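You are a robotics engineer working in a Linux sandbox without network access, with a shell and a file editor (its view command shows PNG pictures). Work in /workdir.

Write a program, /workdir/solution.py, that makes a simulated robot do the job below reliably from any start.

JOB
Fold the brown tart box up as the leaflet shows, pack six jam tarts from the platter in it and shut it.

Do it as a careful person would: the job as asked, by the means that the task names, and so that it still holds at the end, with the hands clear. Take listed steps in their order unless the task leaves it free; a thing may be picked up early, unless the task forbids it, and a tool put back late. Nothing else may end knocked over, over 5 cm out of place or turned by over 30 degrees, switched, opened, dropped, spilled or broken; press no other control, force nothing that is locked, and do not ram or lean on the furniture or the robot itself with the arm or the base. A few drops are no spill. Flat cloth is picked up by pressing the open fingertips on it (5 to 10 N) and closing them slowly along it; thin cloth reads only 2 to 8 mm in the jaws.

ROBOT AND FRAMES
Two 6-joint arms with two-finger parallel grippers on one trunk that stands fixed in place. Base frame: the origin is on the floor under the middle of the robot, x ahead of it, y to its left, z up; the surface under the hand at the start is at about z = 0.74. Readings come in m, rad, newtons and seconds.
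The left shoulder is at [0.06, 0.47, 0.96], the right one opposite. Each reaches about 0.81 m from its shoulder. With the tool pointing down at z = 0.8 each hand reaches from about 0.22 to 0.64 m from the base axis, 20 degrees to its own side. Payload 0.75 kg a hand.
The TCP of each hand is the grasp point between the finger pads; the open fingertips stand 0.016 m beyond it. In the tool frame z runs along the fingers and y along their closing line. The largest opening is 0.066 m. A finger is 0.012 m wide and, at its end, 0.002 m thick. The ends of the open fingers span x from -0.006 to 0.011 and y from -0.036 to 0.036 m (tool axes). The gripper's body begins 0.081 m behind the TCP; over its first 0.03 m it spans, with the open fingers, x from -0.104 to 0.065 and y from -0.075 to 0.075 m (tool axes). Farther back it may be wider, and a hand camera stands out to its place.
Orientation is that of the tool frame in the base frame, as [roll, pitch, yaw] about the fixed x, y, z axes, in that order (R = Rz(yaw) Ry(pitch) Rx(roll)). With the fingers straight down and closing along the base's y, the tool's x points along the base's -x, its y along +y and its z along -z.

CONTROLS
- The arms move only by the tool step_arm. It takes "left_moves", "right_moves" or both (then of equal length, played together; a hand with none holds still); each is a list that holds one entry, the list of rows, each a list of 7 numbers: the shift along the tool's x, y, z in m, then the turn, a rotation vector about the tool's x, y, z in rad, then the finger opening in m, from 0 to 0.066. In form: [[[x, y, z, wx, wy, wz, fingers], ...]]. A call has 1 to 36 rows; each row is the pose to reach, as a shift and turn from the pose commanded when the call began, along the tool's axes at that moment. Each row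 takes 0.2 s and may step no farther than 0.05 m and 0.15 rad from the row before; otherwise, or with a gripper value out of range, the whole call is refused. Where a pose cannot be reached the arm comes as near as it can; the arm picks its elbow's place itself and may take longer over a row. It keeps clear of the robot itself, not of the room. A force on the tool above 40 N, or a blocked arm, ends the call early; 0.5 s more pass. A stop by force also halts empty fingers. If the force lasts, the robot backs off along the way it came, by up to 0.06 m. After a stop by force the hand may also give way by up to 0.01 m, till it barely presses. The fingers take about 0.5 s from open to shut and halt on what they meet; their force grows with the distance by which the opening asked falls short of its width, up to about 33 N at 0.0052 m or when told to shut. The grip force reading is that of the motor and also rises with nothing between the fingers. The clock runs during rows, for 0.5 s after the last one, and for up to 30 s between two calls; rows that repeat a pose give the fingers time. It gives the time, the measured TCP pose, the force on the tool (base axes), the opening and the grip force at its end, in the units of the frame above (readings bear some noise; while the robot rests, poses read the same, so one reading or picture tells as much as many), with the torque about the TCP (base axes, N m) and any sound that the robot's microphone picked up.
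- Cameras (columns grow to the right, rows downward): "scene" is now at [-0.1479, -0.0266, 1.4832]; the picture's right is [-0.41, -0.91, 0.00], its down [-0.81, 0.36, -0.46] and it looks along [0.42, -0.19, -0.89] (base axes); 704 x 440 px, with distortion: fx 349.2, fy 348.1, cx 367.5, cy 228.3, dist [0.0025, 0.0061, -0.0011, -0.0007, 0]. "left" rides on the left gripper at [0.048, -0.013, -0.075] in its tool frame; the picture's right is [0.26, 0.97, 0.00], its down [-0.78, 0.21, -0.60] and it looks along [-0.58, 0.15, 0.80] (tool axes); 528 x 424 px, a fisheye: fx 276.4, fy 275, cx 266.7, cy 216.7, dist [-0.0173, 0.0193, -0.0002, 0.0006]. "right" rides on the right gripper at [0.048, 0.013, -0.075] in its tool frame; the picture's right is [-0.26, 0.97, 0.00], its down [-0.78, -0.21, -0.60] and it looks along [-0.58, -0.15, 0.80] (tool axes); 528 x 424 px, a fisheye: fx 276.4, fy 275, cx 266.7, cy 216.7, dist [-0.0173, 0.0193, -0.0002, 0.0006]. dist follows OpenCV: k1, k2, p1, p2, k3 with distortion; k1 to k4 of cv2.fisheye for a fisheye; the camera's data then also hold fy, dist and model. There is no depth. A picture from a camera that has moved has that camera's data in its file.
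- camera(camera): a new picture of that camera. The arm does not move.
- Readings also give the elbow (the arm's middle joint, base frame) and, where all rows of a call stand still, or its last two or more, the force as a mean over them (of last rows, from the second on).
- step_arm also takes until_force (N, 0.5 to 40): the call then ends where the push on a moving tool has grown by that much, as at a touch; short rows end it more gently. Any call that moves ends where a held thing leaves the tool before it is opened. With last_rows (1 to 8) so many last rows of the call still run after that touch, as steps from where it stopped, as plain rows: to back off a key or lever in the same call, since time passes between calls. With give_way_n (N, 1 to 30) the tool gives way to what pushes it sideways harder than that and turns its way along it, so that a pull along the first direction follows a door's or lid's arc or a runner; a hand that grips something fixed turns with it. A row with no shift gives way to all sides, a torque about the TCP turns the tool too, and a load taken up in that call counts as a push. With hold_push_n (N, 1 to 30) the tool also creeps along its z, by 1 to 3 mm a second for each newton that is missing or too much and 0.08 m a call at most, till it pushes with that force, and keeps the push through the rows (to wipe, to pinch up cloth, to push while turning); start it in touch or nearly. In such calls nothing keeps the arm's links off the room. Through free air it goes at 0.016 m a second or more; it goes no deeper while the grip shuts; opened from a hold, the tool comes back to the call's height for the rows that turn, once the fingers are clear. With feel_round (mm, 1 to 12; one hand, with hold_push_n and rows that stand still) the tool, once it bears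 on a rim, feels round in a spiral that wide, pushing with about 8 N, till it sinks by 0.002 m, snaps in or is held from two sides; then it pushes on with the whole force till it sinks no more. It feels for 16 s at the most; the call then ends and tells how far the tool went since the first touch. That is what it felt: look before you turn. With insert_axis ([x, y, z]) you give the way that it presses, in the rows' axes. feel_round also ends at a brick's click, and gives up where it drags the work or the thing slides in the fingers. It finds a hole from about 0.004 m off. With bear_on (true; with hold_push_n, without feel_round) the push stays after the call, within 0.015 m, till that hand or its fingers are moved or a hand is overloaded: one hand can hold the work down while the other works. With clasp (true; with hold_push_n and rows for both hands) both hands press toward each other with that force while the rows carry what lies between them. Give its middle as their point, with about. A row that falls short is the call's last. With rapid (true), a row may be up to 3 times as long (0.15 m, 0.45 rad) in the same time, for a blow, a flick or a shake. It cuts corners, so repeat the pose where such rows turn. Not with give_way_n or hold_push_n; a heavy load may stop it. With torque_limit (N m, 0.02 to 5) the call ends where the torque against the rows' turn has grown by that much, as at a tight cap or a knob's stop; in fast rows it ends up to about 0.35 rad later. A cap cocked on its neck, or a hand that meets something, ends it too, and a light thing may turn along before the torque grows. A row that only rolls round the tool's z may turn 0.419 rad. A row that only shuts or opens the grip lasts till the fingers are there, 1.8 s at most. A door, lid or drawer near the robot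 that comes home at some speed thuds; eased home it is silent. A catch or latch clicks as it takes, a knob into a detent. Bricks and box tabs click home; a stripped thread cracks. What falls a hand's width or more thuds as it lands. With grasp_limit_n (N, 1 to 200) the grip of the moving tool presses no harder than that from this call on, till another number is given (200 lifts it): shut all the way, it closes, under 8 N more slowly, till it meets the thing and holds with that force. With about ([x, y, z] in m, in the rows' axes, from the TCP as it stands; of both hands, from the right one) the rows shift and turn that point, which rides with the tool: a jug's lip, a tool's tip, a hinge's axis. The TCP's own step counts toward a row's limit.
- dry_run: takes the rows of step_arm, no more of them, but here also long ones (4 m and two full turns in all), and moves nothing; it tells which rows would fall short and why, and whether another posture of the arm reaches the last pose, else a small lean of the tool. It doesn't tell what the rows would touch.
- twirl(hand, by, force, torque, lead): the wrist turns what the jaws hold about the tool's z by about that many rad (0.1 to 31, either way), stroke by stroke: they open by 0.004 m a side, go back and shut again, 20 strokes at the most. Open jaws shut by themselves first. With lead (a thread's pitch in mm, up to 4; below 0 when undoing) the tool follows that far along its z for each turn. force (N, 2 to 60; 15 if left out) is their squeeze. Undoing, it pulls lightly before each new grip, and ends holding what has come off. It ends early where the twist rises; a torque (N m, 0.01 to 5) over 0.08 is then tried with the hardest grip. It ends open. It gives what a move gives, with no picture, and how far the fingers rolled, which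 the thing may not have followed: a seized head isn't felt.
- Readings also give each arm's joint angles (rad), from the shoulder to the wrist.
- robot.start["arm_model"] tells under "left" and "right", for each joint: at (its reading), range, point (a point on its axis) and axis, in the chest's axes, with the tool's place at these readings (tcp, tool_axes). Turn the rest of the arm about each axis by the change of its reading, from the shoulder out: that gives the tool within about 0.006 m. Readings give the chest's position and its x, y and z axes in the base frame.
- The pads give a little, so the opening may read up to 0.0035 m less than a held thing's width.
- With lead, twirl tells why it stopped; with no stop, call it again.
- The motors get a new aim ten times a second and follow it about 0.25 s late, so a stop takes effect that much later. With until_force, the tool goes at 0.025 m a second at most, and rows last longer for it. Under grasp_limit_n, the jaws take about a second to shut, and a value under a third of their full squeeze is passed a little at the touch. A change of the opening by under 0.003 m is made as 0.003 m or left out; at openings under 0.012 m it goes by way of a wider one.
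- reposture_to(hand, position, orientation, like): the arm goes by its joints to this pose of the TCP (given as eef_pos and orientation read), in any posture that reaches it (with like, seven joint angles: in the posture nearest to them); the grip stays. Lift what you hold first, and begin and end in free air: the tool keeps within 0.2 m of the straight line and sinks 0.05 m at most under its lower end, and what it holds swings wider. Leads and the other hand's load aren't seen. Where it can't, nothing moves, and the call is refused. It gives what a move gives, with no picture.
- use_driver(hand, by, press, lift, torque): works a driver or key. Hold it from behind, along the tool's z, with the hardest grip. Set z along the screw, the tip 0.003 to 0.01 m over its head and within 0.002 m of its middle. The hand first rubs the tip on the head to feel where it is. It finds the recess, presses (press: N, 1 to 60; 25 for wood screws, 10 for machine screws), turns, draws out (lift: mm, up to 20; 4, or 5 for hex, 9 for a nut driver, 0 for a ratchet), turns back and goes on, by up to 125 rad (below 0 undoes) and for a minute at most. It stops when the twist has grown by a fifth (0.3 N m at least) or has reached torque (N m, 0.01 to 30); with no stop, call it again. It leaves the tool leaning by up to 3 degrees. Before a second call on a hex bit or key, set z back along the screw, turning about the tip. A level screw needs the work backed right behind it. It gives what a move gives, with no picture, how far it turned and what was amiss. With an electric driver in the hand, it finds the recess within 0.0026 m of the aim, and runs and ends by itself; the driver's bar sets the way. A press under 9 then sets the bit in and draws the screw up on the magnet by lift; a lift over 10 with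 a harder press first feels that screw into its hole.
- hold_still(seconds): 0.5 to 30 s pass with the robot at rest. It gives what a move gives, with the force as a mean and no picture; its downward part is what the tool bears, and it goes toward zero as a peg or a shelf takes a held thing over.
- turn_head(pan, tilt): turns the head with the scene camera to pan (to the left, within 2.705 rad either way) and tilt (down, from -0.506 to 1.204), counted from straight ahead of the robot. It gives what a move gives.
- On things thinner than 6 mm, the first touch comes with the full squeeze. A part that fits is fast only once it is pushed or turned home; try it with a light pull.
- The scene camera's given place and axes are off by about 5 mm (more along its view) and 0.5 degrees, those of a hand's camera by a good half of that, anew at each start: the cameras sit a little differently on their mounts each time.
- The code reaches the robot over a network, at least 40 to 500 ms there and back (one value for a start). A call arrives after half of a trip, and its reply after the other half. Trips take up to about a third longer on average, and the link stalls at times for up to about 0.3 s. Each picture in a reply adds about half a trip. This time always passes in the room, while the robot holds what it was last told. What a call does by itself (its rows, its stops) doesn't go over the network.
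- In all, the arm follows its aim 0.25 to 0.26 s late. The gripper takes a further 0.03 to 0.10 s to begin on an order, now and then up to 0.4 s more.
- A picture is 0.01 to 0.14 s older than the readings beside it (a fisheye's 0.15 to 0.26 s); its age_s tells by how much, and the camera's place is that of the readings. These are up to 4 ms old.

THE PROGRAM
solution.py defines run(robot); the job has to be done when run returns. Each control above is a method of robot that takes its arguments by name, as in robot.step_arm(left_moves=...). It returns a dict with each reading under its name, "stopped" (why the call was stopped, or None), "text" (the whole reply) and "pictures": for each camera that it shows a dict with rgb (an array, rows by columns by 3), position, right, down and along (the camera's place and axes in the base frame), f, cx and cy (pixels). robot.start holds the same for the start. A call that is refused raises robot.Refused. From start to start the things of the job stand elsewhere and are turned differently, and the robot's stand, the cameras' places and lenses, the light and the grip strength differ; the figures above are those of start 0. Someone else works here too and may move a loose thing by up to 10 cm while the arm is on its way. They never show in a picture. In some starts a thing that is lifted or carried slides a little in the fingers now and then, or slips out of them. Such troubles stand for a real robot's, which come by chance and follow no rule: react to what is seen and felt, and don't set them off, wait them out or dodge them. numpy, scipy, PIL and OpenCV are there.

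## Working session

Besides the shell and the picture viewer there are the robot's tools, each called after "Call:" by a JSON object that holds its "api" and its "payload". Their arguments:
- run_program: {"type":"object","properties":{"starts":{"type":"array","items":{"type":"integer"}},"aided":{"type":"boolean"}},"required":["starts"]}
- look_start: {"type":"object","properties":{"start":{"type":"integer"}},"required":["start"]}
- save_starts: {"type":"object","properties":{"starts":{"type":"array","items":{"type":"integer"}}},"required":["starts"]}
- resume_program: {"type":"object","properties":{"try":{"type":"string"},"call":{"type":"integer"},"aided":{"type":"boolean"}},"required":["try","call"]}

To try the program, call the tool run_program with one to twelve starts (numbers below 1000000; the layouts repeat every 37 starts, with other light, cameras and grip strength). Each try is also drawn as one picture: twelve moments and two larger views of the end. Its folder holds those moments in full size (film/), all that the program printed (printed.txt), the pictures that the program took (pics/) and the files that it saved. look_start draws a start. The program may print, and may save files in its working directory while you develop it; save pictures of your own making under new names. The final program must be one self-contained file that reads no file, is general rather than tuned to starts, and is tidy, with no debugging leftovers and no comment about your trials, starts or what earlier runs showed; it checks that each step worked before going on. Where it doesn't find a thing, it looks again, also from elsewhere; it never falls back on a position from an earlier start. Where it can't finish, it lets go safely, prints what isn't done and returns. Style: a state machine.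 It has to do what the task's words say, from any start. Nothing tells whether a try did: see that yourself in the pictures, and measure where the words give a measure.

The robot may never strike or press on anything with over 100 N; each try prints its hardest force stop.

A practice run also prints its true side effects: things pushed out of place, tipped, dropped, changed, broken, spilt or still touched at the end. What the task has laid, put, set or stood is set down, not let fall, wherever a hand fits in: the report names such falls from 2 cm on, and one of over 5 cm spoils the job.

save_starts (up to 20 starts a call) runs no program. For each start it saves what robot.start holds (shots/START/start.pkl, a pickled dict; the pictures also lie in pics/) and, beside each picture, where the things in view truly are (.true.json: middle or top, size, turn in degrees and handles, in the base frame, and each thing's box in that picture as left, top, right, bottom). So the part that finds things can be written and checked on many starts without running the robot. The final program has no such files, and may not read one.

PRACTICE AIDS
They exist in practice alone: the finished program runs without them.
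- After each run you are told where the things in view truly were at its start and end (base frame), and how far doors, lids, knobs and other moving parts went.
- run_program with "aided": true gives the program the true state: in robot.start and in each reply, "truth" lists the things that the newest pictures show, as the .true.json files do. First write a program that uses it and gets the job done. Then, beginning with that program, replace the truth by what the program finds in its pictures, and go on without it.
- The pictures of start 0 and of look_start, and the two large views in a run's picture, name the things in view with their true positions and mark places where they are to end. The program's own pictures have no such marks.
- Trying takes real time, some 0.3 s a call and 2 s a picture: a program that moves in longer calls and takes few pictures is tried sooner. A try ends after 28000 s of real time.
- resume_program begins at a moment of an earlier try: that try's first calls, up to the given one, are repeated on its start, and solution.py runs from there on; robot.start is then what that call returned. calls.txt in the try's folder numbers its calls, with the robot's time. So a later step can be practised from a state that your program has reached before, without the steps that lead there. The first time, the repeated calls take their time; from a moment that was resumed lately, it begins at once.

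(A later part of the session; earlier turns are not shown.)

Call:
{"api": "run_program", "payload": {"starts": [121,122,123,124,125,126,127,129,130,132,143,147], "aided": false}}

```text
start 121: the program ran to its end; ended at 1250 s after 694 calls; force stops 0; side effects: none; picture: runs/177_start121/film.png
truly, at the start (base frame, m): brown tart box middle [0.401, -0.143, 0.741], turned -176.0 degrees; jam tart middle [0.5, 0.207, 0.761], turned 73.0 degrees; brown tart box inside top [0.401, -0.145, 0.743], turned -176.0 degrees; jam tart middle [0.321, 0.296, 0.761], turned 120.0 degrees; jam tart middle [0.445, 0.28, 0.761], turned 60.0 degrees; jam tart middle [0.379, 0.223, 0.761], turned 43.0 degrees; jam tart middle [0.39, 0.347, 0.761], turned 83.0 degrees; jam tart middle [0.433, 0.159, 0.761], turned 85.0 degrees; platter middle [0.411, 0.252, 0.745], turned 39.0 degrees; brown tart box front wall middle [0.392, -0.02, 0.741], turned to -0.0 degrees (shut 90.0, open 0.0); brown tart box wall top middle [0.39, 0.004, 0.741], turned to 0.0 degrees (shut 90.0, open 0.0); brown tart box right front ear middle [0.274, -0.027, 0.741], turned to 0.0 degrees (shut 90.0, open 0.0); brown tart box inner wall middle [0.388, 0.029, 0.741], turned to 0.0 degrees (shut 90.0, open 0.0); brown tart box right side middle [0.283, -0.152, 0.741], turned to 0.0 degrees (shut 90.0, open 0.0); brown tart box left front ear middle [0.51, -0.01, 0.741], turned to 0.0 degrees (shut 90.0, open 0.0); brown tart box left side middle [0.519, -0.135, 0.741], turned to 0.0 degrees (shut 90.0, open 0.0)
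truly, at the end (base frame, m): brown tart box inside top [0.4, -0.153, 0.743], turned 179.0 degrees; brown tart box back wall middle [0.398, -0.254, 0.763], turned to 87.2 degrees (shut 90.0, open 0.0); platter middle [0.408, 0.251, 0.745], turned 39.0 degrees; brown tart box lid middle [0.399, -0.158, 0.781], turned to 94.7 degrees (shut 90.0, open 0.0); brown tart box right lid wing middle [0.308, -0.154, 0.764], turned to 91.1 degrees (shut 90.0, open 0.0); brown tart box right side middle [0.303, -0.15, 0.763], turned to 89.4 degrees (shut 90.0, open 0.0)
truly, parts that move: brown tart box front wall turns from 90 (shut) to 0 (open) degrees: -0 at the start, -0 to 90.7 on the way, 89.4 at the end; brown tart box wall top turns from 90 (shut) to 0 (open) degrees: 0 at the start, 0 to 82.1 on the way, 82 at the end; brown tart box right front ear turns from 90 (shut) to 0 (open) degrees: 0 at the start, -0.2 to 90 on the way, 89.5 at the end; brown tart box inner wall turns from 90 (shut) to 0 (open) degrees: 0 at the start, 0 to 125.7 on the way, 97.1 at the end; brown tart box right side turns from 90 (shut) to 0 (open) degrees: 0 at the start, -0.1 to 134.4 on the way, 89.4 at the end; brown tart box left front ear turns from 90 (shut) to 0 (open) degrees: 0 at the start, -2 to 90 on the way, 89.5 at the end; brown tart box left side turns from 90 (shut) to 0 (open) degrees: 0 at the start, 0 to 136.7 on the way, 89.4 at the end; brown tart box back wall turns from 90 (shut) to 0 (open) degrees: -0 at the start, -2.5 to 90.6 on the way, 87.2 at the end

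start 122: the program ran to its end; ended at 1256 s after 644 calls; force stops 0; side effects: none; picture: runs/177_start122/film.png
truly, at the start (base frame, m): brown tart box middle [0.378, -0.281, 0.741], turned 152.0 degrees; jam tart middle [0.452, 0.209, 0.761], turned -148.0 degrees; brown tart box inside top [0.377, -0.282, 0.743], turned 152.0 degrees; jam tart middle [0.348, 0.146, 0.761], turned -173.0 degrees; jam tart middle [0.41, 0.037, 0.761], turned -113.0 degrees; jam tart middle [0.327, 0.062, 0.761], turned -150.0 degrees; jam tart middle [0.433, 0.128, 0.761], turned 170.0 degrees; jam tart middle [0.373, 0.234, 0.761], turned -160.0 degrees; brown tart box front wall middle [0.435, -0.172, 0.741], turned to -0.0 degrees (shut 90.0, open 0.0); brown tart box wall top middle [0.447, -0.15, 0.741], turned to 0.0 degrees (shut 90.0, open 0.0); brown tart box right front ear middle [0.332, -0.115, 0.741], turned to 0.0 degrees (shut 90.0, open 0.0); brown tart box inner wall middle [0.458, -0.128, 0.741], turned to 0.0 degrees (shut 90.0, open 0.0); brown tart box right side middle [0.273, -0.226, 0.741], turned to 0.0 degrees (shut 90.0, open 0.0); brown tart box left front ear middle [0.54, -0.225, 0.741], turned to 0.0 degrees (shut 90.0, open 0.0); platter middle [0.391, 0.136, 0.745], turned 166.0 degrees; brown tart box left side middle [0.482, -0.336, 0.741], turned to 0.0 degrees (shut 90.0, open 0.0)
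truly, at the end (base frame, m): brown tart box inside top [0.395, -0.158, 0.743], turned 179.0 degrees; brown tart box back wall middle [0.393, -0.259, 0.763], turned to 87.2 degrees (shut 90.0, open 0.0); brown tart box lid middle [0.395, -0.163, 0.781], turned to 94.7 degrees (shut 90.0, open 0.0); brown tart box right lid wing middle [0.304, -0.159, 0.764], turned to 91.8 degrees (shut 90.0, open 0.0); brown tart box right side middle [0.299, -0.154, 0.763], turned to 89.4 degrees (shut 90.0, open 0.0)
truly, parts that move: brown tart box front wall turns from 90 (shut) to 0 (open) degrees: -0 at the start, -0 to 90.7 on the way, 89.3 at the end; brown tart box wall top turns from 90 (shut) to 0 (open) degrees: 0 at the start, 0 to 89.5 on the way, 88.6 at the end; brown tart box right front ear turns from 90 (shut) to 0 (open) degrees: 0 at the start, -1.2 to 93.5 on the way, 89.5 at the end; brown tart box inner wall turns from 90 (shut) to 0 (open) degrees: 0 at the start, 0 to 126.4 on the way, 90.4 at the end; brown tart box right side turns from 90 (shut) to 0 (open) degrees: 0 at the start, 0 to 135.3 on the way, 89.4 at the end; brown tart box left front ear turns from 90 (shut) to 0 (open) degrees: 0 at the start, -1.9 to 90 on the way, 89.5 at the end; brown tart box left side turns from 90 (shut) to 0 (open) degrees: 0 at the start, -0.1 to 136.5 on the way, 89.4 at the end; brown tart box back wall turns from 90 (shut) to 0 (open) degrees: -0 at the start, -2.6 to 90.6 on the way, 87.2 at the end

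start 123: the program ran to its end; ended at 1211 s after 686 calls; force stops 0; side effects: none; picture: runs/177_start123/film.png
truly, at the start (base frame, m): brown tart box middle [0.382, -0.302, 0.741], turned 146.0 degrees; jam tart middle [0.306, 0.094, 0.761], turned 19.0 degrees; brown tart box inside top [0.381, -0.304, 0.743], turned 146.0 degrees; jam tart middle [0.386, 0.252, 0.761], turned 54.0 degrees; jam tart middle [0.378, 0.052, 0.761], turned 7.0 degrees; jam tart middle [0.422, 0.132, 0.761], turned -6.0 degrees; jam tart middle [0.343, 0.169, 0.761], turned -23.0 degrees; jam tart middle [0.461, 0.21, 0.761], turned 17.0 degrees; brown tart box right front ear middle [0.355, -0.132, 0.741], turned to 0.0 degrees (shut 90.0, open 0.0); brown tart box front wall middle [0.451, -0.2, 0.741], turned to -0.0 degrees (shut 90.0, open 0.0); brown tart box wall top middle [0.465, -0.18, 0.741], turned to 0.0 degrees (shut 90.0, open 0.0); brown tart box right side middle [0.284, -0.236, 0.741], turned to 0.0 degrees (shut 90.0, open 0.0); brown tart box inner wall middle [0.479, -0.16, 0.741], turned to 0.0 degrees (shut 90.0, open 0.0); platter middle [0.382, 0.152, 0.745], turned -27.0 degrees; brown tart box left front ear middle [0.55, -0.265, 0.741], turned to 0.0 degrees (shut 90.0, open 0.0); brown tart box left side middle [0.479, -0.369, 0.741], turned to 0.0 degrees (shut 90.0, open 0.0)
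truly, at the end (base frame, m): brown tart box inside top [0.399, -0.159, 0.743], turned 179.0 degrees; brown tart box back wall middle [0.397, -0.26, 0.763], turned to 87.2 degrees (shut 90.0, open 0.0); brown tart box lid middle [0.399, -0.164, 0.781], turned to 94.7 degrees (shut 90.0, open 0.0); brown tart box right lid wing middle [0.307, -0.16, 0.764], turned to 90.8 degrees (shut 90.0, open 0.0); brown tart box right side middle [0.302, -0.156, 0.763], turned to 89.4 degrees (shut 90.0, open 0.0)
truly, parts that move: brown tart box right front ear turns from 90 (shut) to 0 (open) degrees: 0 at the start, 0 to 90.1 on the way, 89.5 at the end; brown tart box front wall turns from 90 (shut) to 0 (open) degrees: -0 at the start, -0 to 90.8 on the way, 89.4 at the end; brown tart box wall top turns from 90 (shut) to 0 (open) degrees: 0 at the start, 0 to 82.4 on the way, 81.8 at the end; brown tart box right side turns from 90 (shut) to 0 (open) degrees: 0 at the start, 0 to 126.2 on the way, 89.4 at the end; brown tart box inner wall turns from 90 (shut) to 0 (open) degrees: 0 at the start, 0 to 135.8 on the way, 97.2 at the end; brown tart box left front ear turns from 90 (shut) to 0 (open) degrees: 0 at the start, -1.5 to 90.1 on the way, 89.5 at the end; brown tart box left side turns from 90 (shut) to 0 (open) degrees: 0 at the start, -0.1 to 136.1 on the way, 89.4 at the end; brown tart box right back ear turns from 90 (shut) to 0 (open) degrees: 0 at the start, 0 to 168.2 on the way, 88.7 at the end

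start 124: the program ran to its end; ended at 1389 s after 755 calls; force stops 1, the hardest at 40 N; side effects: none; picture: runs/177_start124/film.png
truly, at the start (base frame, m): brown tart box middle [0.477, -0.269, 0.741], turned -162.0 degrees; jam tart middle [0.48, 0.184, 0.761], turned -158.0 degrees; brown tart box inside top [0.477, -0.271, 0.743], turned -162.0 degrees; jam tart middle [0.366, 0.14, 0.761], turned 177.0 degrees; jam tart middle [0.447, 0.107, 0.761], turned 160.0 degrees; jam tart middle [0.408, 0.022, 0.761], turned -124.0 degrees; jam tart middle [0.331, 0.062, 0.761], turned -160.0 degrees; jam tart middle [0.407, 0.223, 0.761], turned -170.0 degrees; brown tart box wall top middle [0.432, -0.128, 0.741], turned to 0.0 degrees (shut 90.0, open 0.0); brown tart box front wall middle [0.44, -0.151, 0.741], turned to -0.0 degrees (shut 90.0, open 0.0); brown tart box inner wall middle [0.425, -0.104, 0.741], turned to 0.0 degrees (shut 90.0, open 0.0); brown tart box right front ear middle [0.327, -0.185, 0.741], turned to 0.0 degrees (shut 90.0, open 0.0); platter middle [0.407, 0.123, 0.745], turned 155.0 degrees; brown tart box right side middle [0.364, -0.305, 0.741], turned to 0.0 degrees (shut 90.0, open 0.0); brown tart box left front ear middle [0.552, -0.114, 0.741], turned to 0.0 degrees (shut 90.0, open 0.0); brown tart box left side middle [0.589, -0.233, 0.741], turned to 0.0 degrees (shut 90.0, open 0.0)
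truly, at the end (base frame, m): brown tart box inside top [0.4, -0.154, 0.743], turned 180.0 degrees; brown tart box back wall middle [0.4, -0.255, 0.763], turned to 87.2 degrees (shut 90.0, open 0.0); brown tart box lid middle [0.4, -0.159, 0.781], turned to 94.7 degrees (shut 90.0, open 0.0); brown tart box right lid wing middle [0.309, -0.156, 0.764], turned to 91.2 degrees (shut 90.0, open 0.0); brown tart box right side middle [0.304, -0.152, 0.763], turned to 89.4 degrees (shut 90.0, open 0.0)
truly, parts that move: brown tart box wall top turns from 90 (shut) to 0 (open) degrees: 0 at the start, 0 to 81.9 on the way, 80.5 at the end; brown tart box front wall turns from 90 (shut) to 0 (open) degrees: -0 at the start, -0 to 90.8 on the way, 89.4 at the end; brown tart box inner wall turns from 90 (shut) to 0 (open) degrees: 0 at the start, 0 to 137.7 on the way, 98.5 at the end; brown tart box right front ear turns from 90 (shut) to 0 (open) degrees: 0 at the start, -0.5 to 90.1 on the way, 89.5 at the end; brown tart box right side turns from 90 (shut) to 0 (open) degrees: 0 at the start, 0 to 134.7 on the way, 89.4 at the end; brown tart box left front ear turns from 90 (shut) to 0 (open) degrees: 0 at the start, -1.2 to 89.9 on the way, 89.5 at the end; brown tart box left side turns from 90 (shut) to 0 (open) degrees: 0 at the start, -0.1 to 135.2 on the way, 89.4 at the end; brown tart box right back ear turns from 90 (shut) to 0 (open) degrees: 0 at the start, -3 to 167.5 on the way, 89.1 at the end
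Trying again, as the right hand was stopped (stopped in row 14 (right hand): the force on the tool passed its limit at 40 N (the readings are from after the stop); the commanded pose is now the measured one).

start 125: the program ran to its end; ended at 1652 s after 852 calls; force stops 0; side effects: none; picture: runs/177_start125/film.png
truly, at the start (base frame, m): brown tart box middle [0.318, -0.251, 0.741], turned -172.0 degrees; jam tart middle [0.428, 0.145, 0.761], turned 134.0 degrees; brown tart box inside top [0.319, -0.252, 0.743], turned -172.0 degrees; jam tart middle [0.379, 0.03, 0.761], turned -167.0 degrees; jam tart middle [0.349, 0.111, 0.761], turned 157.0 degrees; jam tart middle [0.514, 0.178, 0.761], turned 147.0 degrees; jam tart middle [0.465, 0.066, 0.761], turned 117.0 degrees; jam tart middle [0.542, 0.099, 0.761], turned 159.0 degrees; platter middle [0.446, 0.104, 0.745], turned 113.0 degrees; brown tart box front wall middle [0.301, -0.129, 0.741], turned to -0.0 degrees (shut 90.0, open 0.0); brown tart box wall top middle [0.298, -0.104, 0.741], turned to 0.0 degrees (shut 90.0, open 0.0); brown tart box inner wall middle [0.294, -0.08, 0.741], turned to 0.0 degrees (shut 90.0, open 0.0); brown tart box left front ear middle [0.418, -0.11, 0.741], turned to 0.0 degrees (shut 90.0, open 0.0); brown tart box right front ear middle [0.184, -0.143, 0.741], turned to 0.0 degrees (shut 90.0, open 0.0); brown tart box left side middle [0.435, -0.234, 0.741], turned to 0.0 degrees (shut 90.0, open 0.0); brown tart box right side middle [0.201, -0.267, 0.741], turned to 0.0 degrees (shut 90.0, open 0.0)
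truly, at the end (base frame, m): brown tart box inside top [0.4, -0.158, 0.743], turned -180.0 degrees; brown tart box back wall middle [0.4, -0.259, 0.763], turned to 87.3 degrees (shut 90.0, open 0.0); brown tart box lid middle [0.4, -0.163, 0.781], turned to 94.7 degrees (shut 90.0, open 0.0); brown tart box right lid wing middle [0.308, -0.161, 0.764], turned to 92.8 degrees (shut 90.0, open 0.0); brown tart box right side middle [0.303, -0.156, 0.763], turned to 89.4 degrees (shut 90.0, open 0.0)
truly, parts that move: brown tart box front wall turns from 90 (shut) to 0 (open) degrees: -0 at the start, -0 to 90.6 on the way, 89.4 at the end; brown tart box wall top turns from 90 (shut) to 0 (open) degrees: 0 at the start, 0 to 81.9 on the way, 81.8 at the end; brown tart box inner wall turns from 90 (shut) to 0 (open) degrees: 0 at the start, 0 to 126.2 on the way, 97.2 at the end; brown tart box left front ear turns from 90 (shut) to 0 (open) degrees: 0 at the start, -1.2 to 90 on the way, 89.5 at the end; brown tart box right front ear turns from 90 (shut) to 0 (open) degrees: 0 at the start, -1.1 to 90 on the way, 89.5 at the end; brown tart box left side turns from 90 (shut) to 0 (open) degrees: 0 at the start, -0.1 to 135.2 on the way, 89.4 at the end; brown tart box right side turns from 90 (shut) to 0 (open) degrees: 0 at the start, 0 to 134.4 on the way, 89.4 at the end; brown tart box back wall turns from 90 (shut) to 0 (open) degrees: -0 at the start, -2.6 to 90.6 on the way, 87.3 at the end

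start 126: the program ran to its end; ended at 1169 s after 674 calls; force stops 0; side effects: none; picture: runs/177_start126/film.png
truly, at the start (base frame, m): brown tart box middle [0.397, -0.21, 0.741], turned -179.0 degrees; jam tart middle [0.406, 0.161, 0.761], turned -19.0 degrees; brown tart box inside top [0.397, -0.211, 0.743], turned -179.0 degrees; jam tart middle [0.444, 0.247, 0.761], turned 57.0 degrees; jam tart middle [0.374, 0.084, 0.761], turned 23.0 degrees; jam tart middle [0.522, 0.209, 0.761], turned 21.0 degrees; jam tart middle [0.449, 0.047, 0.761], turned 11.0 degrees; jam tart middle [0.488, 0.13, 0.761], turned -2.0 degrees; brown tart box right front ear middle [0.277, -0.086, 0.741], turned to 0.0 degrees (shut 90.0, open 0.0); brown tart box front wall middle [0.395, -0.086, 0.741], turned to -0.0 degrees (shut 90.0, open 0.0); brown tart box wall top middle [0.395, -0.061, 0.741], turned to 0.0 degrees (shut 90.0, open 0.0); brown tart box inner wall middle [0.395, -0.037, 0.741], turned to 0.0 degrees (shut 90.0, open 0.0); brown tart box right side middle [0.279, -0.211, 0.741], turned to 0.0 degrees (shut 90.0, open 0.0); platter middle [0.447, 0.147, 0.745], turned -23.0 degrees; brown tart box left front ear middle [0.513, -0.083, 0.741], turned to 0.0 degrees (shut 90.0, open 0.0); brown tart box left side middle [0.515, -0.208, 0.741], turned to 0.0 degrees (shut 90.0, open 0.0)
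truly, at the end (base frame, m): brown tart box inside top [0.392, -0.162, 0.743], turned 179.0 degrees; brown tart box back wall middle [0.391, -0.263, 0.763], turned to 87.2 degrees (shut 90.0, open 0.0); brown tart box lid middle [0.392, -0.167, 0.781], turned to 94.7 degrees (shut 90.0, open 0.0); brown tart box right lid wing middle [0.301, -0.163, 0.764], turned to 91.1 degrees (shut 90.0, open 0.0); brown tart box right side middle [0.296, -0.158, 0.763], turned to 89.4 degrees (shut 90.0, open 0.0)
truly, parts that move: brown tart box right front ear turns from 90 (shut) to 0 (open) degrees: 0 at the start, -0.5 to 90 on the way, 89.5 at the end; brown tart box front wall turns from 90 (shut) to 0 (open) degrees: -0 at the start, -0 to 90.7 on the way, 89.4 at the end; brown tart box wall top turns from 90 (shut) to 0 (open) degrees: 0 at the start, 0 to 81.6 on the way, 81.5 at the end; brown tart box inner wall turns from 90 (shut) to 0 (open) degrees: 0 at the start, 0 to 126 on the way, 97.5 at the end; brown tart box right side turns from 90 (shut) to 0 (open) degrees: 0 at the start, 0 to 134.7 on the way, 89.4 at the end; brown tart box left front ear turns from 90 (shut) to 0 (open) degrees: 0 at the start, -1.4 to 90 on the way, 89.5 at the end; brown tart box left side turns from 90 (shut) to 0 (open) degrees: 0 at the start, -0.1 to 136 on the way, 89.4 at the end; brown tart box right back ear turns from 90 (shut) to 0 (open) degrees: 0 at the start, -0.1 to 164.9 on the way, 86.5 at the end
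Trying again, as a tart isn't where it should be.

start 127: the program ran to its end; ended at 1180 s after 672 calls; force stops 0; side effects: none; picture: runs/177_start127/film.png
truly, at the start (base frame, m): brown tart box middle [0.334, -0.12, 0.741], turned -170.0 degrees; jam tart middle [0.406, 0.155, 0.761], turned -121.0 degrees; brown tart box inside top [0.334, -0.122, 0.743], turned -170.0 degrees; jam tart middle [0.352, 0.229, 0.761], turned -107.0 degrees; jam tart middle [0.42, 0.277, 0.761], turned -95.0 degrees; jam tart middle [0.53, 0.138, 0.761], turned -61.0 degrees; jam tart middle [0.472, 0.212, 0.761], turned -137.0 degrees; jam tart middle [0.46, 0.088, 0.761], turned -97.0 degrees; brown tart box front wall middle [0.313, 0.001, 0.741], turned to -0.0 degrees (shut 90.0, open 0.0); brown tart box wall top middle [0.308, 0.026, 0.741], turned to 0.0 degrees (shut 90.0, open 0.0); brown tart box right front ear middle [0.196, -0.017, 0.741], turned to 0.0 degrees (shut 90.0, open 0.0); brown tart box right side middle [0.218, -0.141, 0.741], turned to 0.0 degrees (shut 90.0, open 0.0); brown tart box inner wall middle [0.304, 0.05, 0.741], turned to 0.0 degrees (shut 90.0, open 0.0); brown tart box left front ear middle [0.429, 0.024, 0.741], turned to 0.0 degrees (shut 90.0, open 0.0); brown tart box left side middle [0.45, -0.1, 0.741], turned to 0.0 degrees (shut 90.0, open 0.0); brown tart box back wall middle [0.355, -0.242, 0.741], turned to -0.0 degrees (shut 90.0, open 0.0)
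truly, at the end (base frame, m): brown tart box inside top [0.402, -0.156, 0.743], turned 180.0 degrees; brown tart box back wall middle [0.402, -0.256, 0.763], turned to 87.2 degrees (shut 90.0, open 0.0); brown tart box lid middle [0.402, -0.161, 0.781], turned to 94.7 degrees (shut 90.0, open 0.0); brown tart box right lid wing middle [0.31, -0.158, 0.764], turned to 89.9 degrees (shut 90.0, open 0.0); brown tart box right side middle [0.305, -0.154, 0.763], turned to 89.4 degrees (shut 90.0, open 0.0)
truly, parts that move: brown tart box front wall turns from 90 (shut) to 0 (open) degrees: -0 at the start, -0 to 90.7 on the way, 89.4 at the end; brown tart box wall top turns from 90 (shut) to 0 (open) degrees: 0 at the start, 0 to 81.9 on the way, 81.8 at the end; brown tart box right front ear turns from 90 (shut) to 0 (open) degrees: 0 at the start, -0.6 to 90 on the way, 89.5 at the end; brown tart box right side turns from 90 (shut) to 0 (open) degrees: 0 at the start, 0 to 134.8 on the way, 89.4 at the end; brown tart box inner wall turns from 90 (shut) to 0 (open) degrees: 0 at the start, 0 to 125.9 on the way, 97.3 at the end; brown tart box left front ear turns from 90 (shut) to 0 (open) degrees: 0 at the start, -1.4 to 90 on the way, 89.5 at the end; brown tart box left side turns from 90 (shut) to 0 (open) degrees: 0 at the start, -0.1 to 136 on the way, 89.4 at the end; brown tart box back wall turns from 90 (shut) to 0 (open) degrees: -0 at the start, -2.7 to 90.6 on the way, 87.2 at the end

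start 129: the program ran to its end; ended at 1307 s after 742 calls; force stops 0; side effects: none; picture: runs/177_start129/film.png
truly, at the start (base frame, m): brown tart box middle [0.349, -0.063, 0.741], turned 173.0 degrees; jam tart middle [0.428, 0.27, 0.761], turned -22.0 degrees; brown tart box inside top [0.349, -0.064, 0.743], turned 173.0 degrees; jam tart middle [0.425, 0.396, 0.761], turned 38.0 degrees; jam tart middle [0.306, 0.265, 0.761], turned 4.0 degrees; jam tart middle [0.361, 0.327, 0.761], turned -38.0 degrees; jam tart middle [0.486, 0.334, 0.761], turned 2.0 degrees; jam tart middle [0.364, 0.205, 0.761], turned -8.0 degrees; brown tart box right side middle [0.232, -0.047, 0.741], turned to 0.0 degrees (shut 90.0, open 0.0); platter middle [0.394, 0.3, 0.745], turned -43.0 degrees; brown tart box right front ear middle [0.248, 0.077, 0.741], turned to 0.0 degrees (shut 90.0, open 0.0); brown tart box front wall middle [0.365, 0.059, 0.741], turned to -0.0 degrees (shut 90.0, open 0.0); brown tart box wall top middle [0.368, 0.084, 0.741], turned to 0.0 degrees (shut 90.0, open 0.0); brown tart box inner wall middle [0.371, 0.108, 0.741], turned to 0.0 degrees (shut 90.0, open 0.0); brown tart box right back ear middle [0.216, -0.169, 0.741], turned to 0.0 degrees (shut 90.0, open 0.0); brown tart box back wall middle [0.333, -0.185, 0.741], turned to -0.0 degrees (shut 90.0, open 0.0)
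truly, at the end (base frame, m): brown tart box inside top [0.398, -0.159, 0.743], turned 178.0 degrees; platter middle [0.394, 0.3, 0.745], turned -43.0 degrees; brown tart box back wall middle [0.394, -0.26, 0.763], turned to 87.3 degrees (shut 90.0, open 0.0); brown tart box lid middle [0.398, -0.165, 0.781], turned to 94.7 degrees (shut 90.0, open 0.0); brown tart box right lid wing middle [0.307, -0.158, 0.764], turned to 92.3 degrees (shut 90.0, open 0.0); brown tart box right side middle [0.302, -0.153, 0.763], turned to 89.4 degrees (shut 90.0, open 0.0)
truly, parts that move: brown tart box right side turns from 90 (shut) to 0 (open) degrees: 0 at the start, -0.1 to 135 on the way, 89.4 at the end; brown tart box right front ear turns from 90 (shut) to 0 (open) degrees: 0 at the start, -0.8 to 90 on the way, 89.5 at the end; brown tart box front wall turns from 90 (shut) to 0 (open) degrees: -0 at the start, -0 to 90.7 on the way, 89.4 at the end; brown tart box wall top turns from 90 (shut) to 0 (open) degrees: 0 at the start, 0 to 79.5 on the way, 79.4 at the end; brown tart box inner wall turns from 90 (shut) to 0 (open) degrees: 0 at the start, 0 to 129 on the way, 99.6 at the end; brown tart box right back ear turns from 90 (shut) to 0 (open) degrees: 0 at the start, -0.1 to 171.2 on the way, 93.8 at the end; brown tart box back wall turns from 90 (shut) to 0 (open) degrees: -0 at the start, -3.7 to 90.6 on the way, 87.3 at the end; brown tart box left side turns from 90 (shut) to 0 (open) degrees: 0 at the start, -0.1 to 135.9 on the way, 89.4 at the end
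Trying again, as a tart isn't where it should be.

start 130: the program ran to its end; ended at 1456 s after 725 calls; force stops 0; side effects: none; picture: runs/177_start130/film.png
truly, at the start (base frame, m): brown tart box middle [0.352, -0.292, 0.741], turned 176.0 degrees; jam tart middle [0.385, 0.033, 0.761], turned -61.0 degrees; brown tart box inside top [0.352, -0.293, 0.743], turned 176.0 degrees; jam tart middle [0.47, 0.046, 0.761], turned -37.0 degrees; jam tart middle [0.368, 0.119, 0.761], turned -77.0 degrees; jam tart middle [0.286, 0.105, 0.761], turned -35.0 degrees; jam tart middle [0.294, 0.023, 0.761], turned -47.0 degrees; jam tart middle [0.461, 0.132, 0.761], turned -1.0 degrees; platter middle [0.377, 0.077, 0.745], turned -82.0 degrees; brown tart box wall top middle [0.362, -0.144, 0.741], turned to 0.0 degrees (shut 90.0, open 0.0); brown tart box inner wall middle [0.363, -0.12, 0.741], turned to 0.0 degrees (shut 90.0, open 0.0); brown tart box front wall middle [0.36, -0.169, 0.741], turned to -0.0 degrees (shut 90.0, open 0.0); brown tart box right front ear middle [0.242, -0.159, 0.741], turned to 0.0 degrees (shut 90.0, open 0.0); brown tart box left front ear middle [0.478, -0.174, 0.741], turned to 0.0 degrees (shut 90.0, open 0.0); brown tart box right side middle [0.234, -0.284, 0.741], turned to 0.0 degrees (shut 90.0, open 0.0); brown tart box left side middle [0.47, -0.3, 0.741], turned to 0.0 degrees (shut 90.0, open 0.0)
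truly, at the end (base frame, m): brown tart box inside top [0.392, -0.158, 0.743], turned 179.0 degrees; brown tart box back wall middle [0.39, -0.259, 0.763], turned to 87.2 degrees (shut 90.0, open 0.0); brown tart box lid middle [0.392, -0.163, 0.781], turned to 94.7 degrees (shut 90.0, open 0.0); brown tart box right lid wing middle [0.301, -0.16, 0.764], turned to 92.9 degrees (shut 90.0, open 0.0); brown tart box right side middle [0.295, -0.155, 0.763], turned to 89.4 degrees (shut 90.0, open 0.0)
truly, parts that move: brown tart box wall top turns from 90 (shut) to 0 (open) degrees: 0 at the start, 0 to 89.7 on the way, 88.4 at the end; brown tart box inner wall turns from 90 (shut) to 0 (open) degrees: 0 at the start, 0 to 125.5 on the way, 90.6 at the end; brown tart box front wall turns from 90 (shut) to 0 (open) degrees: -0 at the start, -0 to 90.7 on the way, 89.3 at the end; brown tart box right front ear turns from 90 (shut) to 0 (open) degrees: 0 at the start, -0.8 to 90 on the way, 89.5 at the end; brown tart box left front ear turns from 90 (shut) to 0 (open) degrees: 0 at the start, -1.5 to 89.9 on the way, 89.5 at the end; brown tart box right side turns from 90 (shut) to 0 (open) degrees: 0 at the start, -0.1 to 135 on the way, 89.4 at the end; brown tart box left side turns from 90 (shut) to 0 (open) degrees: 0 at the start, -0.1 to 136.1 on the way, 89.4 at the end; brown tart box back wall turns from 90 (shut) to 0 (open) degrees: -0 at the start, -2.5 to 90.6 on the way, 87.2 at the end

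start 132: the program ran to its end; ended at 1428 s after 726 calls; force stops 0; side effects: none; picture: runs/177_start132/film.png
truly, at the start (base frame, m): brown tart box middle [0.304, -0.181, 0.741], turned -175.0 degrees; jam tart middle [0.447, 0.192, 0.761], turned 81.0 degrees; brown tart box inside top [0.304, -0.183, 0.743], turned -175.0 degrees; jam tart middle [0.525, 0.144, 0.761], turned 95.0 degrees; jam tart middle [0.48, 0.074, 0.761], turned 106.0 degrees; jam tart middle [0.326, 0.161, 0.761], turned 141.0 degrees; jam tart middle [0.372, 0.234, 0.761], turned 104.0 degrees; jam tart middle [0.407, 0.114, 0.761], turned 64.0 degrees; platter middle [0.426, 0.153, 0.745], turned 60.0 degrees; brown tart box front wall middle [0.293, -0.058, 0.741], turned to -0.0 degrees (shut 90.0, open 0.0); brown tart box wall top middle [0.291, -0.034, 0.741], turned to 0.0 degrees (shut 90.0, open 0.0); brown tart box left front ear middle [0.411, -0.046, 0.741], turned to 0.0 degrees (shut 90.0, open 0.0); brown tart box left side middle [0.422, -0.171, 0.741], turned to 0.0 degrees (shut 90.0, open 0.0); brown tart box inner wall middle [0.289, -0.009, 0.741], turned to 0.0 degrees (shut 90.0, open 0.0); brown tart box right front ear middle [0.175, -0.067, 0.741], turned to 0.0 degrees (shut 90.0, open 0.0); brown tart box right side middle [0.186, -0.191, 0.741], turned to 0.0 degrees (shut 90.0, open 0.0)
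truly, at the end (base frame, m): brown tart box inside top [0.392, -0.158, 0.743], turned 179.0 degrees; brown tart box back wall middle [0.39, -0.259, 0.763], turned to 87.2 degrees (shut 90.0, open 0.0); brown tart box lid middle [0.392, -0.163, 0.781], turned to 94.7 degrees (shut 90.0, open 0.0); brown tart box right lid wing middle [0.301, -0.159, 0.764], turned to 90.9 degrees (shut 90.0, open 0.0); brown tart box right side middle [0.296, -0.154, 0.763], turned to 89.4 degrees (shut 90.0, open 0.0)
truly, parts that move: brown tart box front wall turns from 90 (shut) to 0 (open) degrees: -0 at the start, -0 to 90.7 on the way, 89.3 at the end; brown tart box wall top turns from 90 (shut) to 0 (open) degrees: 0 at the start, 0 to 86.6 on the way, 86.3 at the end; brown tart box left front ear turns from 90 (shut) to 0 (open) degrees: 0 at the start, -1.1 to 90 on the way, 89.5 at the end; brown tart box left side turns from 90 (shut) to 0 (open) degrees: 0 at the start, -0.1 to 135.2 on the way, 89.4 at the end; brown tart box inner wall turns from 90 (shut) to 0 (open) degrees: 0 at the start, 0 to 136.2 on the way, 92.9 at the end; brown tart box right front ear turns from 90 (shut) to 0 (open) degrees: 0 at the start, -0.1 to 90.1 on the way, 89.5 at the end; brown tart box right side turns from 90 (shut) to 0 (open) degrees: 0 at the start, 0 to 134 on the way, 89.4 at the end; brown tart box back wall turns from 90 (shut) to 0 (open) degrees: -0 at the start, -2.6 to 90.6 on the way, 87.2 at the end

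start 143: the program ran to its end; ended at 1238 s after 677 calls; force stops 0; side effects: none; picture: runs/177_start143/film.png
truly, at the start (base frame, m): brown tart box middle [0.312, -0.268, 0.741], turned 149.0 degrees; jam tart middle [0.442, 0.234, 0.761], turned 19.0 degrees; brown tart box inside top [0.311, -0.27, 0.743], turned 149.0 degrees; jam tart middle [0.325, 0.19, 0.761], turned -21.0 degrees; jam tart middle [0.366, 0.274, 0.761], turned 55.0 degrees; jam tart middle [0.363, 0.074, 0.761], turned 9.0 degrees; jam tart middle [0.291, 0.114, 0.761], turned 21.0 degrees; jam tart middle [0.406, 0.155, 0.761], turned -4.0 degrees; brown tart box right front ear middle [0.275, -0.1, 0.741], turned to 0.0 degrees (shut 90.0, open 0.0); brown tart box inner wall middle [0.4, -0.12, 0.741], turned to 0.0 degrees (shut 90.0, open 0.0); brown tart box wall top middle [0.388, -0.141, 0.741], turned to 0.0 degrees (shut 90.0, open 0.0); brown tart box front wall middle [0.375, -0.162, 0.741], turned to -0.0 degrees (shut 90.0, open 0.0); platter middle [0.365, 0.174, 0.745], turned -26.0 degrees; brown tart box right side middle [0.21, -0.208, 0.741], turned to 0.0 degrees (shut 90.0, open 0.0); brown tart box left front ear middle [0.477, -0.221, 0.741], turned to -0.0 degrees (shut 90.0, open 0.0); brown tart box left side middle [0.413, -0.329, 0.741], turned to 0.0 degrees (shut 90.0, open 0.0)
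truly, at the end (base frame, m): brown tart box inside top [0.39, -0.162, 0.743], turned 179.0 degrees; brown tart box back wall middle [0.388, -0.263, 0.763], turned to 87.2 degrees (shut 90.0, open 0.0); brown tart box lid middle [0.39, -0.167, 0.781], turned to 94.7 degrees (shut 90.0, open 0.0); brown tart box right lid wing middle [0.298, -0.163, 0.764], turned to 90.1 degrees (shut 90.0, open 0.0); platter middle [0.365, 0.174, 0.745], turned -26.0 degrees; brown tart box right side middle [0.293, -0.158, 0.763], turned to 89.4 degrees (shut 90.0, open 0.0)
truly, parts that move: brown tart box right front ear turns from 90 (shut) to 0 (open) degrees: 0 at the start, -0.9 to 93.1 on the way, 89.5 at the end; brown tart box inner wall turns from 90 (shut) to 0 (open) degrees: 0 at the start, 0 to 134.1 on the way, 98 at the end; brown tart box wall top turns from 90 (shut) to 0 (open) degrees: 0 at the start, 0 to 81.5 on the way, 81.1 at the end; brown tart box front wall turns from 90 (shut) to 0 (open) degrees: -0 at the start, -0 to 90.7 on the way, 89.4 at the end; brown tart box right side turns from 90 (shut) to 0 (open) degrees: 0 at the start, 0 to 135.1 on the way, 89.4 at the end; brown tart box left front ear turns from 90 (shut) to 0 (open) degrees: -0 at the start, -2 to 90.1 on the way, 89.5 at the end; brown tart box left side turns from 90 (shut) to 0 (open) degrees: 0 at the start, -0.1 to 136.7 on the way, 89.4 at the end; brown tart box left back ear turns from 90 (shut) to 0 (open) degrees: 0 at the start, -2.1 to 162.2 on the way, 85.6 at the end

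start 147: the program ran to its end; ended at 1090 s after 661 calls; force stops 0; side effects: none; picture: runs/177_start147/film.png
truly, at the start (base frame, m): brown tart box middle [0.422, -0.278, 0.741], turned 157.0 degrees; jam tart middle [0.467, 0.056, 0.761], turned -54.0 degrees; brown tart box inside top [0.421, -0.28, 0.743], turned 157.0 degrees; jam tart middle [0.378, 0.035, 0.761], turned -40.0 degrees; jam tart middle [0.44, 0.14, 0.761], turned -70.0 degrees; jam tart middle [0.531, 0.164, 0.761], turned 6.0 degrees; jam tart middle [0.36, 0.116, 0.761], turned -28.0 degrees; jam tart middle [0.55, 0.08, 0.761], turned -30.0 degrees; platter middle [0.454, 0.099, 0.745], turned -75.0 degrees; brown tart box right front ear middle [0.361, -0.117, 0.741], turned to 0.0 degrees (shut 90.0, open 0.0); brown tart box right side middle [0.313, -0.233, 0.741], turned to 0.0 degrees (shut 90.0, open 0.0); brown tart box inner wall middle [0.488, -0.119, 0.741], turned to 0.0 degrees (shut 90.0, open 0.0); brown tart box wall top middle [0.479, -0.141, 0.741], turned to 0.0 degrees (shut 90.0, open 0.0); brown tart box front wall middle [0.469, -0.164, 0.741], turned to -0.0 degrees (shut 90.0, open 0.0); brown tart box right back ear middle [0.266, -0.346, 0.741], turned to 0.0 degrees (shut 90.0, open 0.0); brown tart box back wall middle [0.374, -0.392, 0.741], turned to -0.0 degrees (shut 90.0, open 0.0)
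truly, at the end (base frame, m): brown tart box inside top [0.399, -0.157, 0.743], turned 180.0 degrees; brown tart box back wall middle [0.398, -0.258, 0.763], turned to 87.3 degrees (shut 90.0, open 0.0); brown tart box lid middle [0.399, -0.162, 0.781], turned to 94.7 degrees (shut 90.0, open 0.0); brown tart box right lid wing middle [0.307, -0.159, 0.764], turned to 92.0 degrees (shut 90.0, open 0.0); brown tart box right side middle [0.302, -0.155, 0.763], turned to 89.4 degrees (shut 90.0, open 0.0)
truly, parts that move: brown tart box right front ear turns from 90 (shut) to 0 (open) degrees: 0 at the start, -1 to 90 on the way, 89.5 at the end; brown tart box right side turns from 90 (shut) to 0 (open) degrees: 0 at the start, 0 to 135.2 on the way, 89.4 at the end; brown tart box inner wall turns from 90 (shut) to 0 (open) degrees: 0 at the start, 0 to 125.1 on the way, 98 at the end; brown tart box wall top turns from 90 (shut) to 0 (open) degrees: 0 at the start, 0 to 81.1 on the way, 81 at the end; brown tart box front wall turns from 90 (shut) to 0 (open) degrees: -0 at the start, -0 to 90.7 on the way, 89.4 at the end; brown tart box right back ear turns from 90 (shut) to 0 (open) degrees: 0 at the start, -0.4 to 162.7 on the way, 88.9 at the end; brown tart box back wall turns from 90 (shut) to 0 (open) degrees: -0 at the start, -2.5 to 90.6 on the way, 87.3 at the end; brown tart box lid turns from 90 (shut) to 0 (open) degrees: 0 at the start, -6.7 to 94.7 on the way, 94.7 at the end
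```

```bash
cd /workdir; python t/ends.py 177; for d in runs/177_*; do echo $d: $(cat $d/printed.txt | cut -c1-110); done; cmp solution.py dev/cand_176.py && cmp solution.py runs/177_start147/solution.py && echo same; grep -n -i "stop\|force" runs/177_start124/calls.txt | head
```

```text
runs/177_start121:
runs/177_start122:
runs/177_start123:
runs/177_start124: Trying again, as the right hand was stopped (stopped in row 14 (right hand): the force on the tool passed its
runs/177_start125:
runs/177_start126: Trying again, as a tart isn't where it should be.
runs/177_start127:
runs/177_start129: Trying again, as a tart isn't where it should be.
runs/177_start130:
runs/177_start132:
runs/177_start143:
runs/177_start147:
same
```

View /tmp/ends.png

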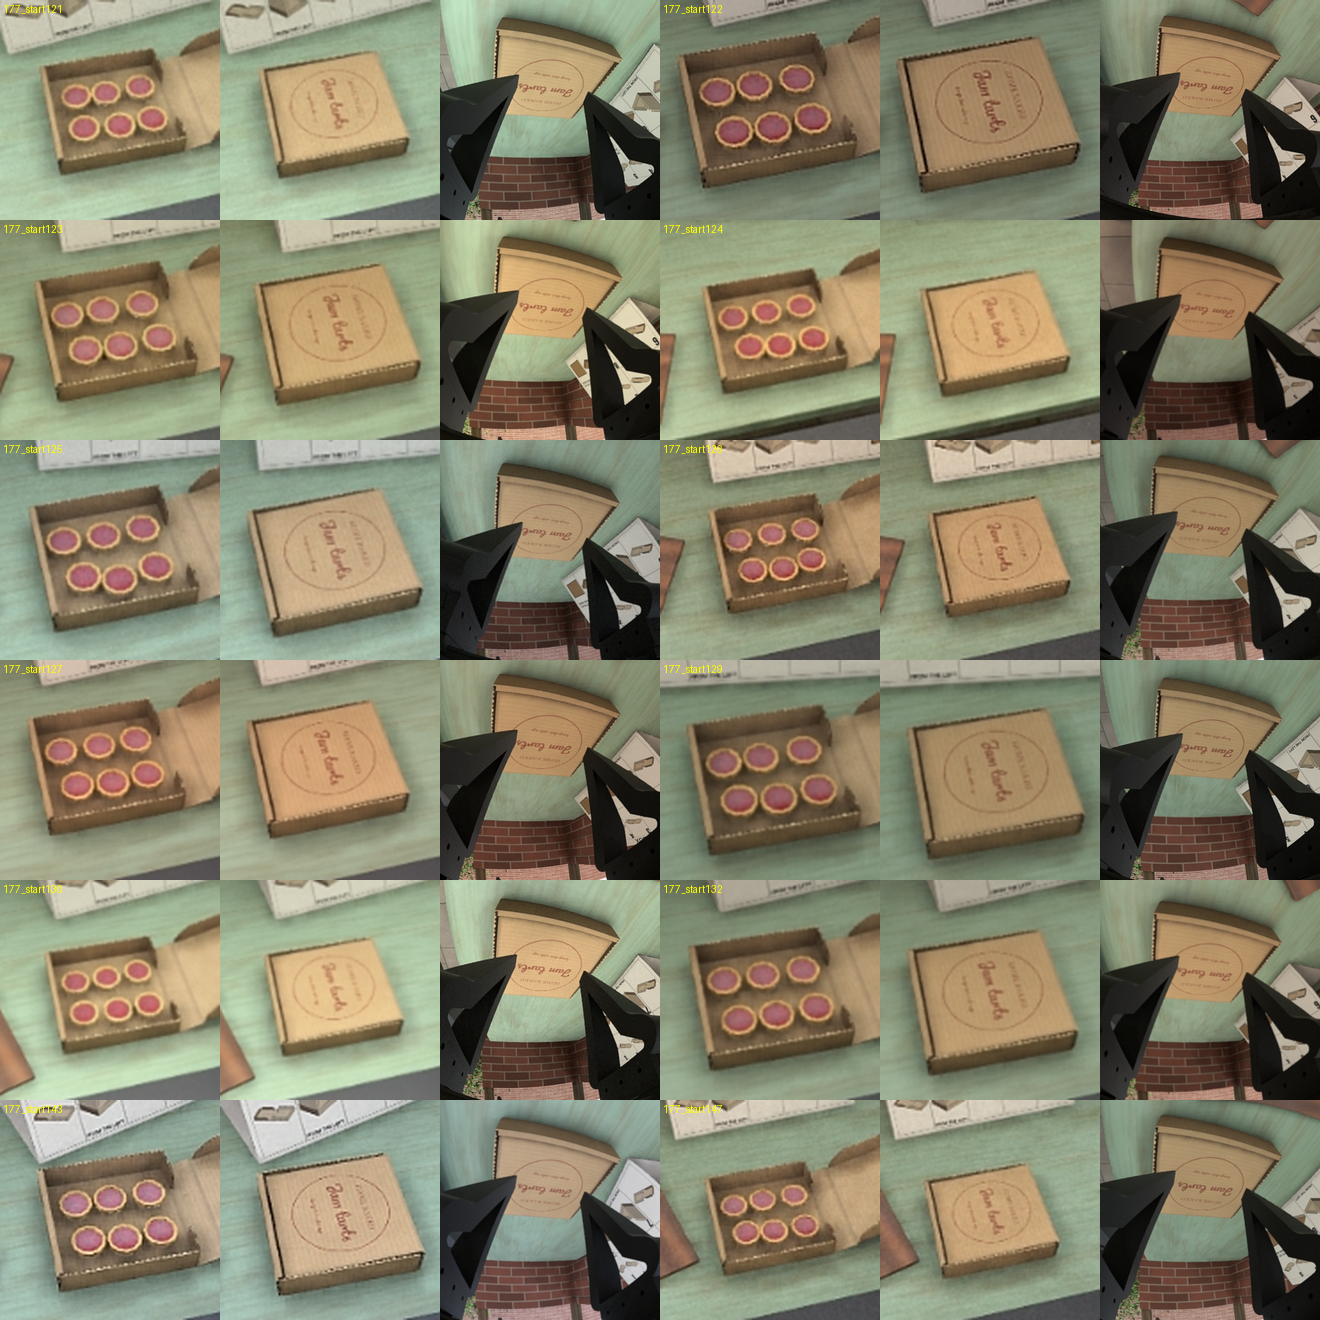

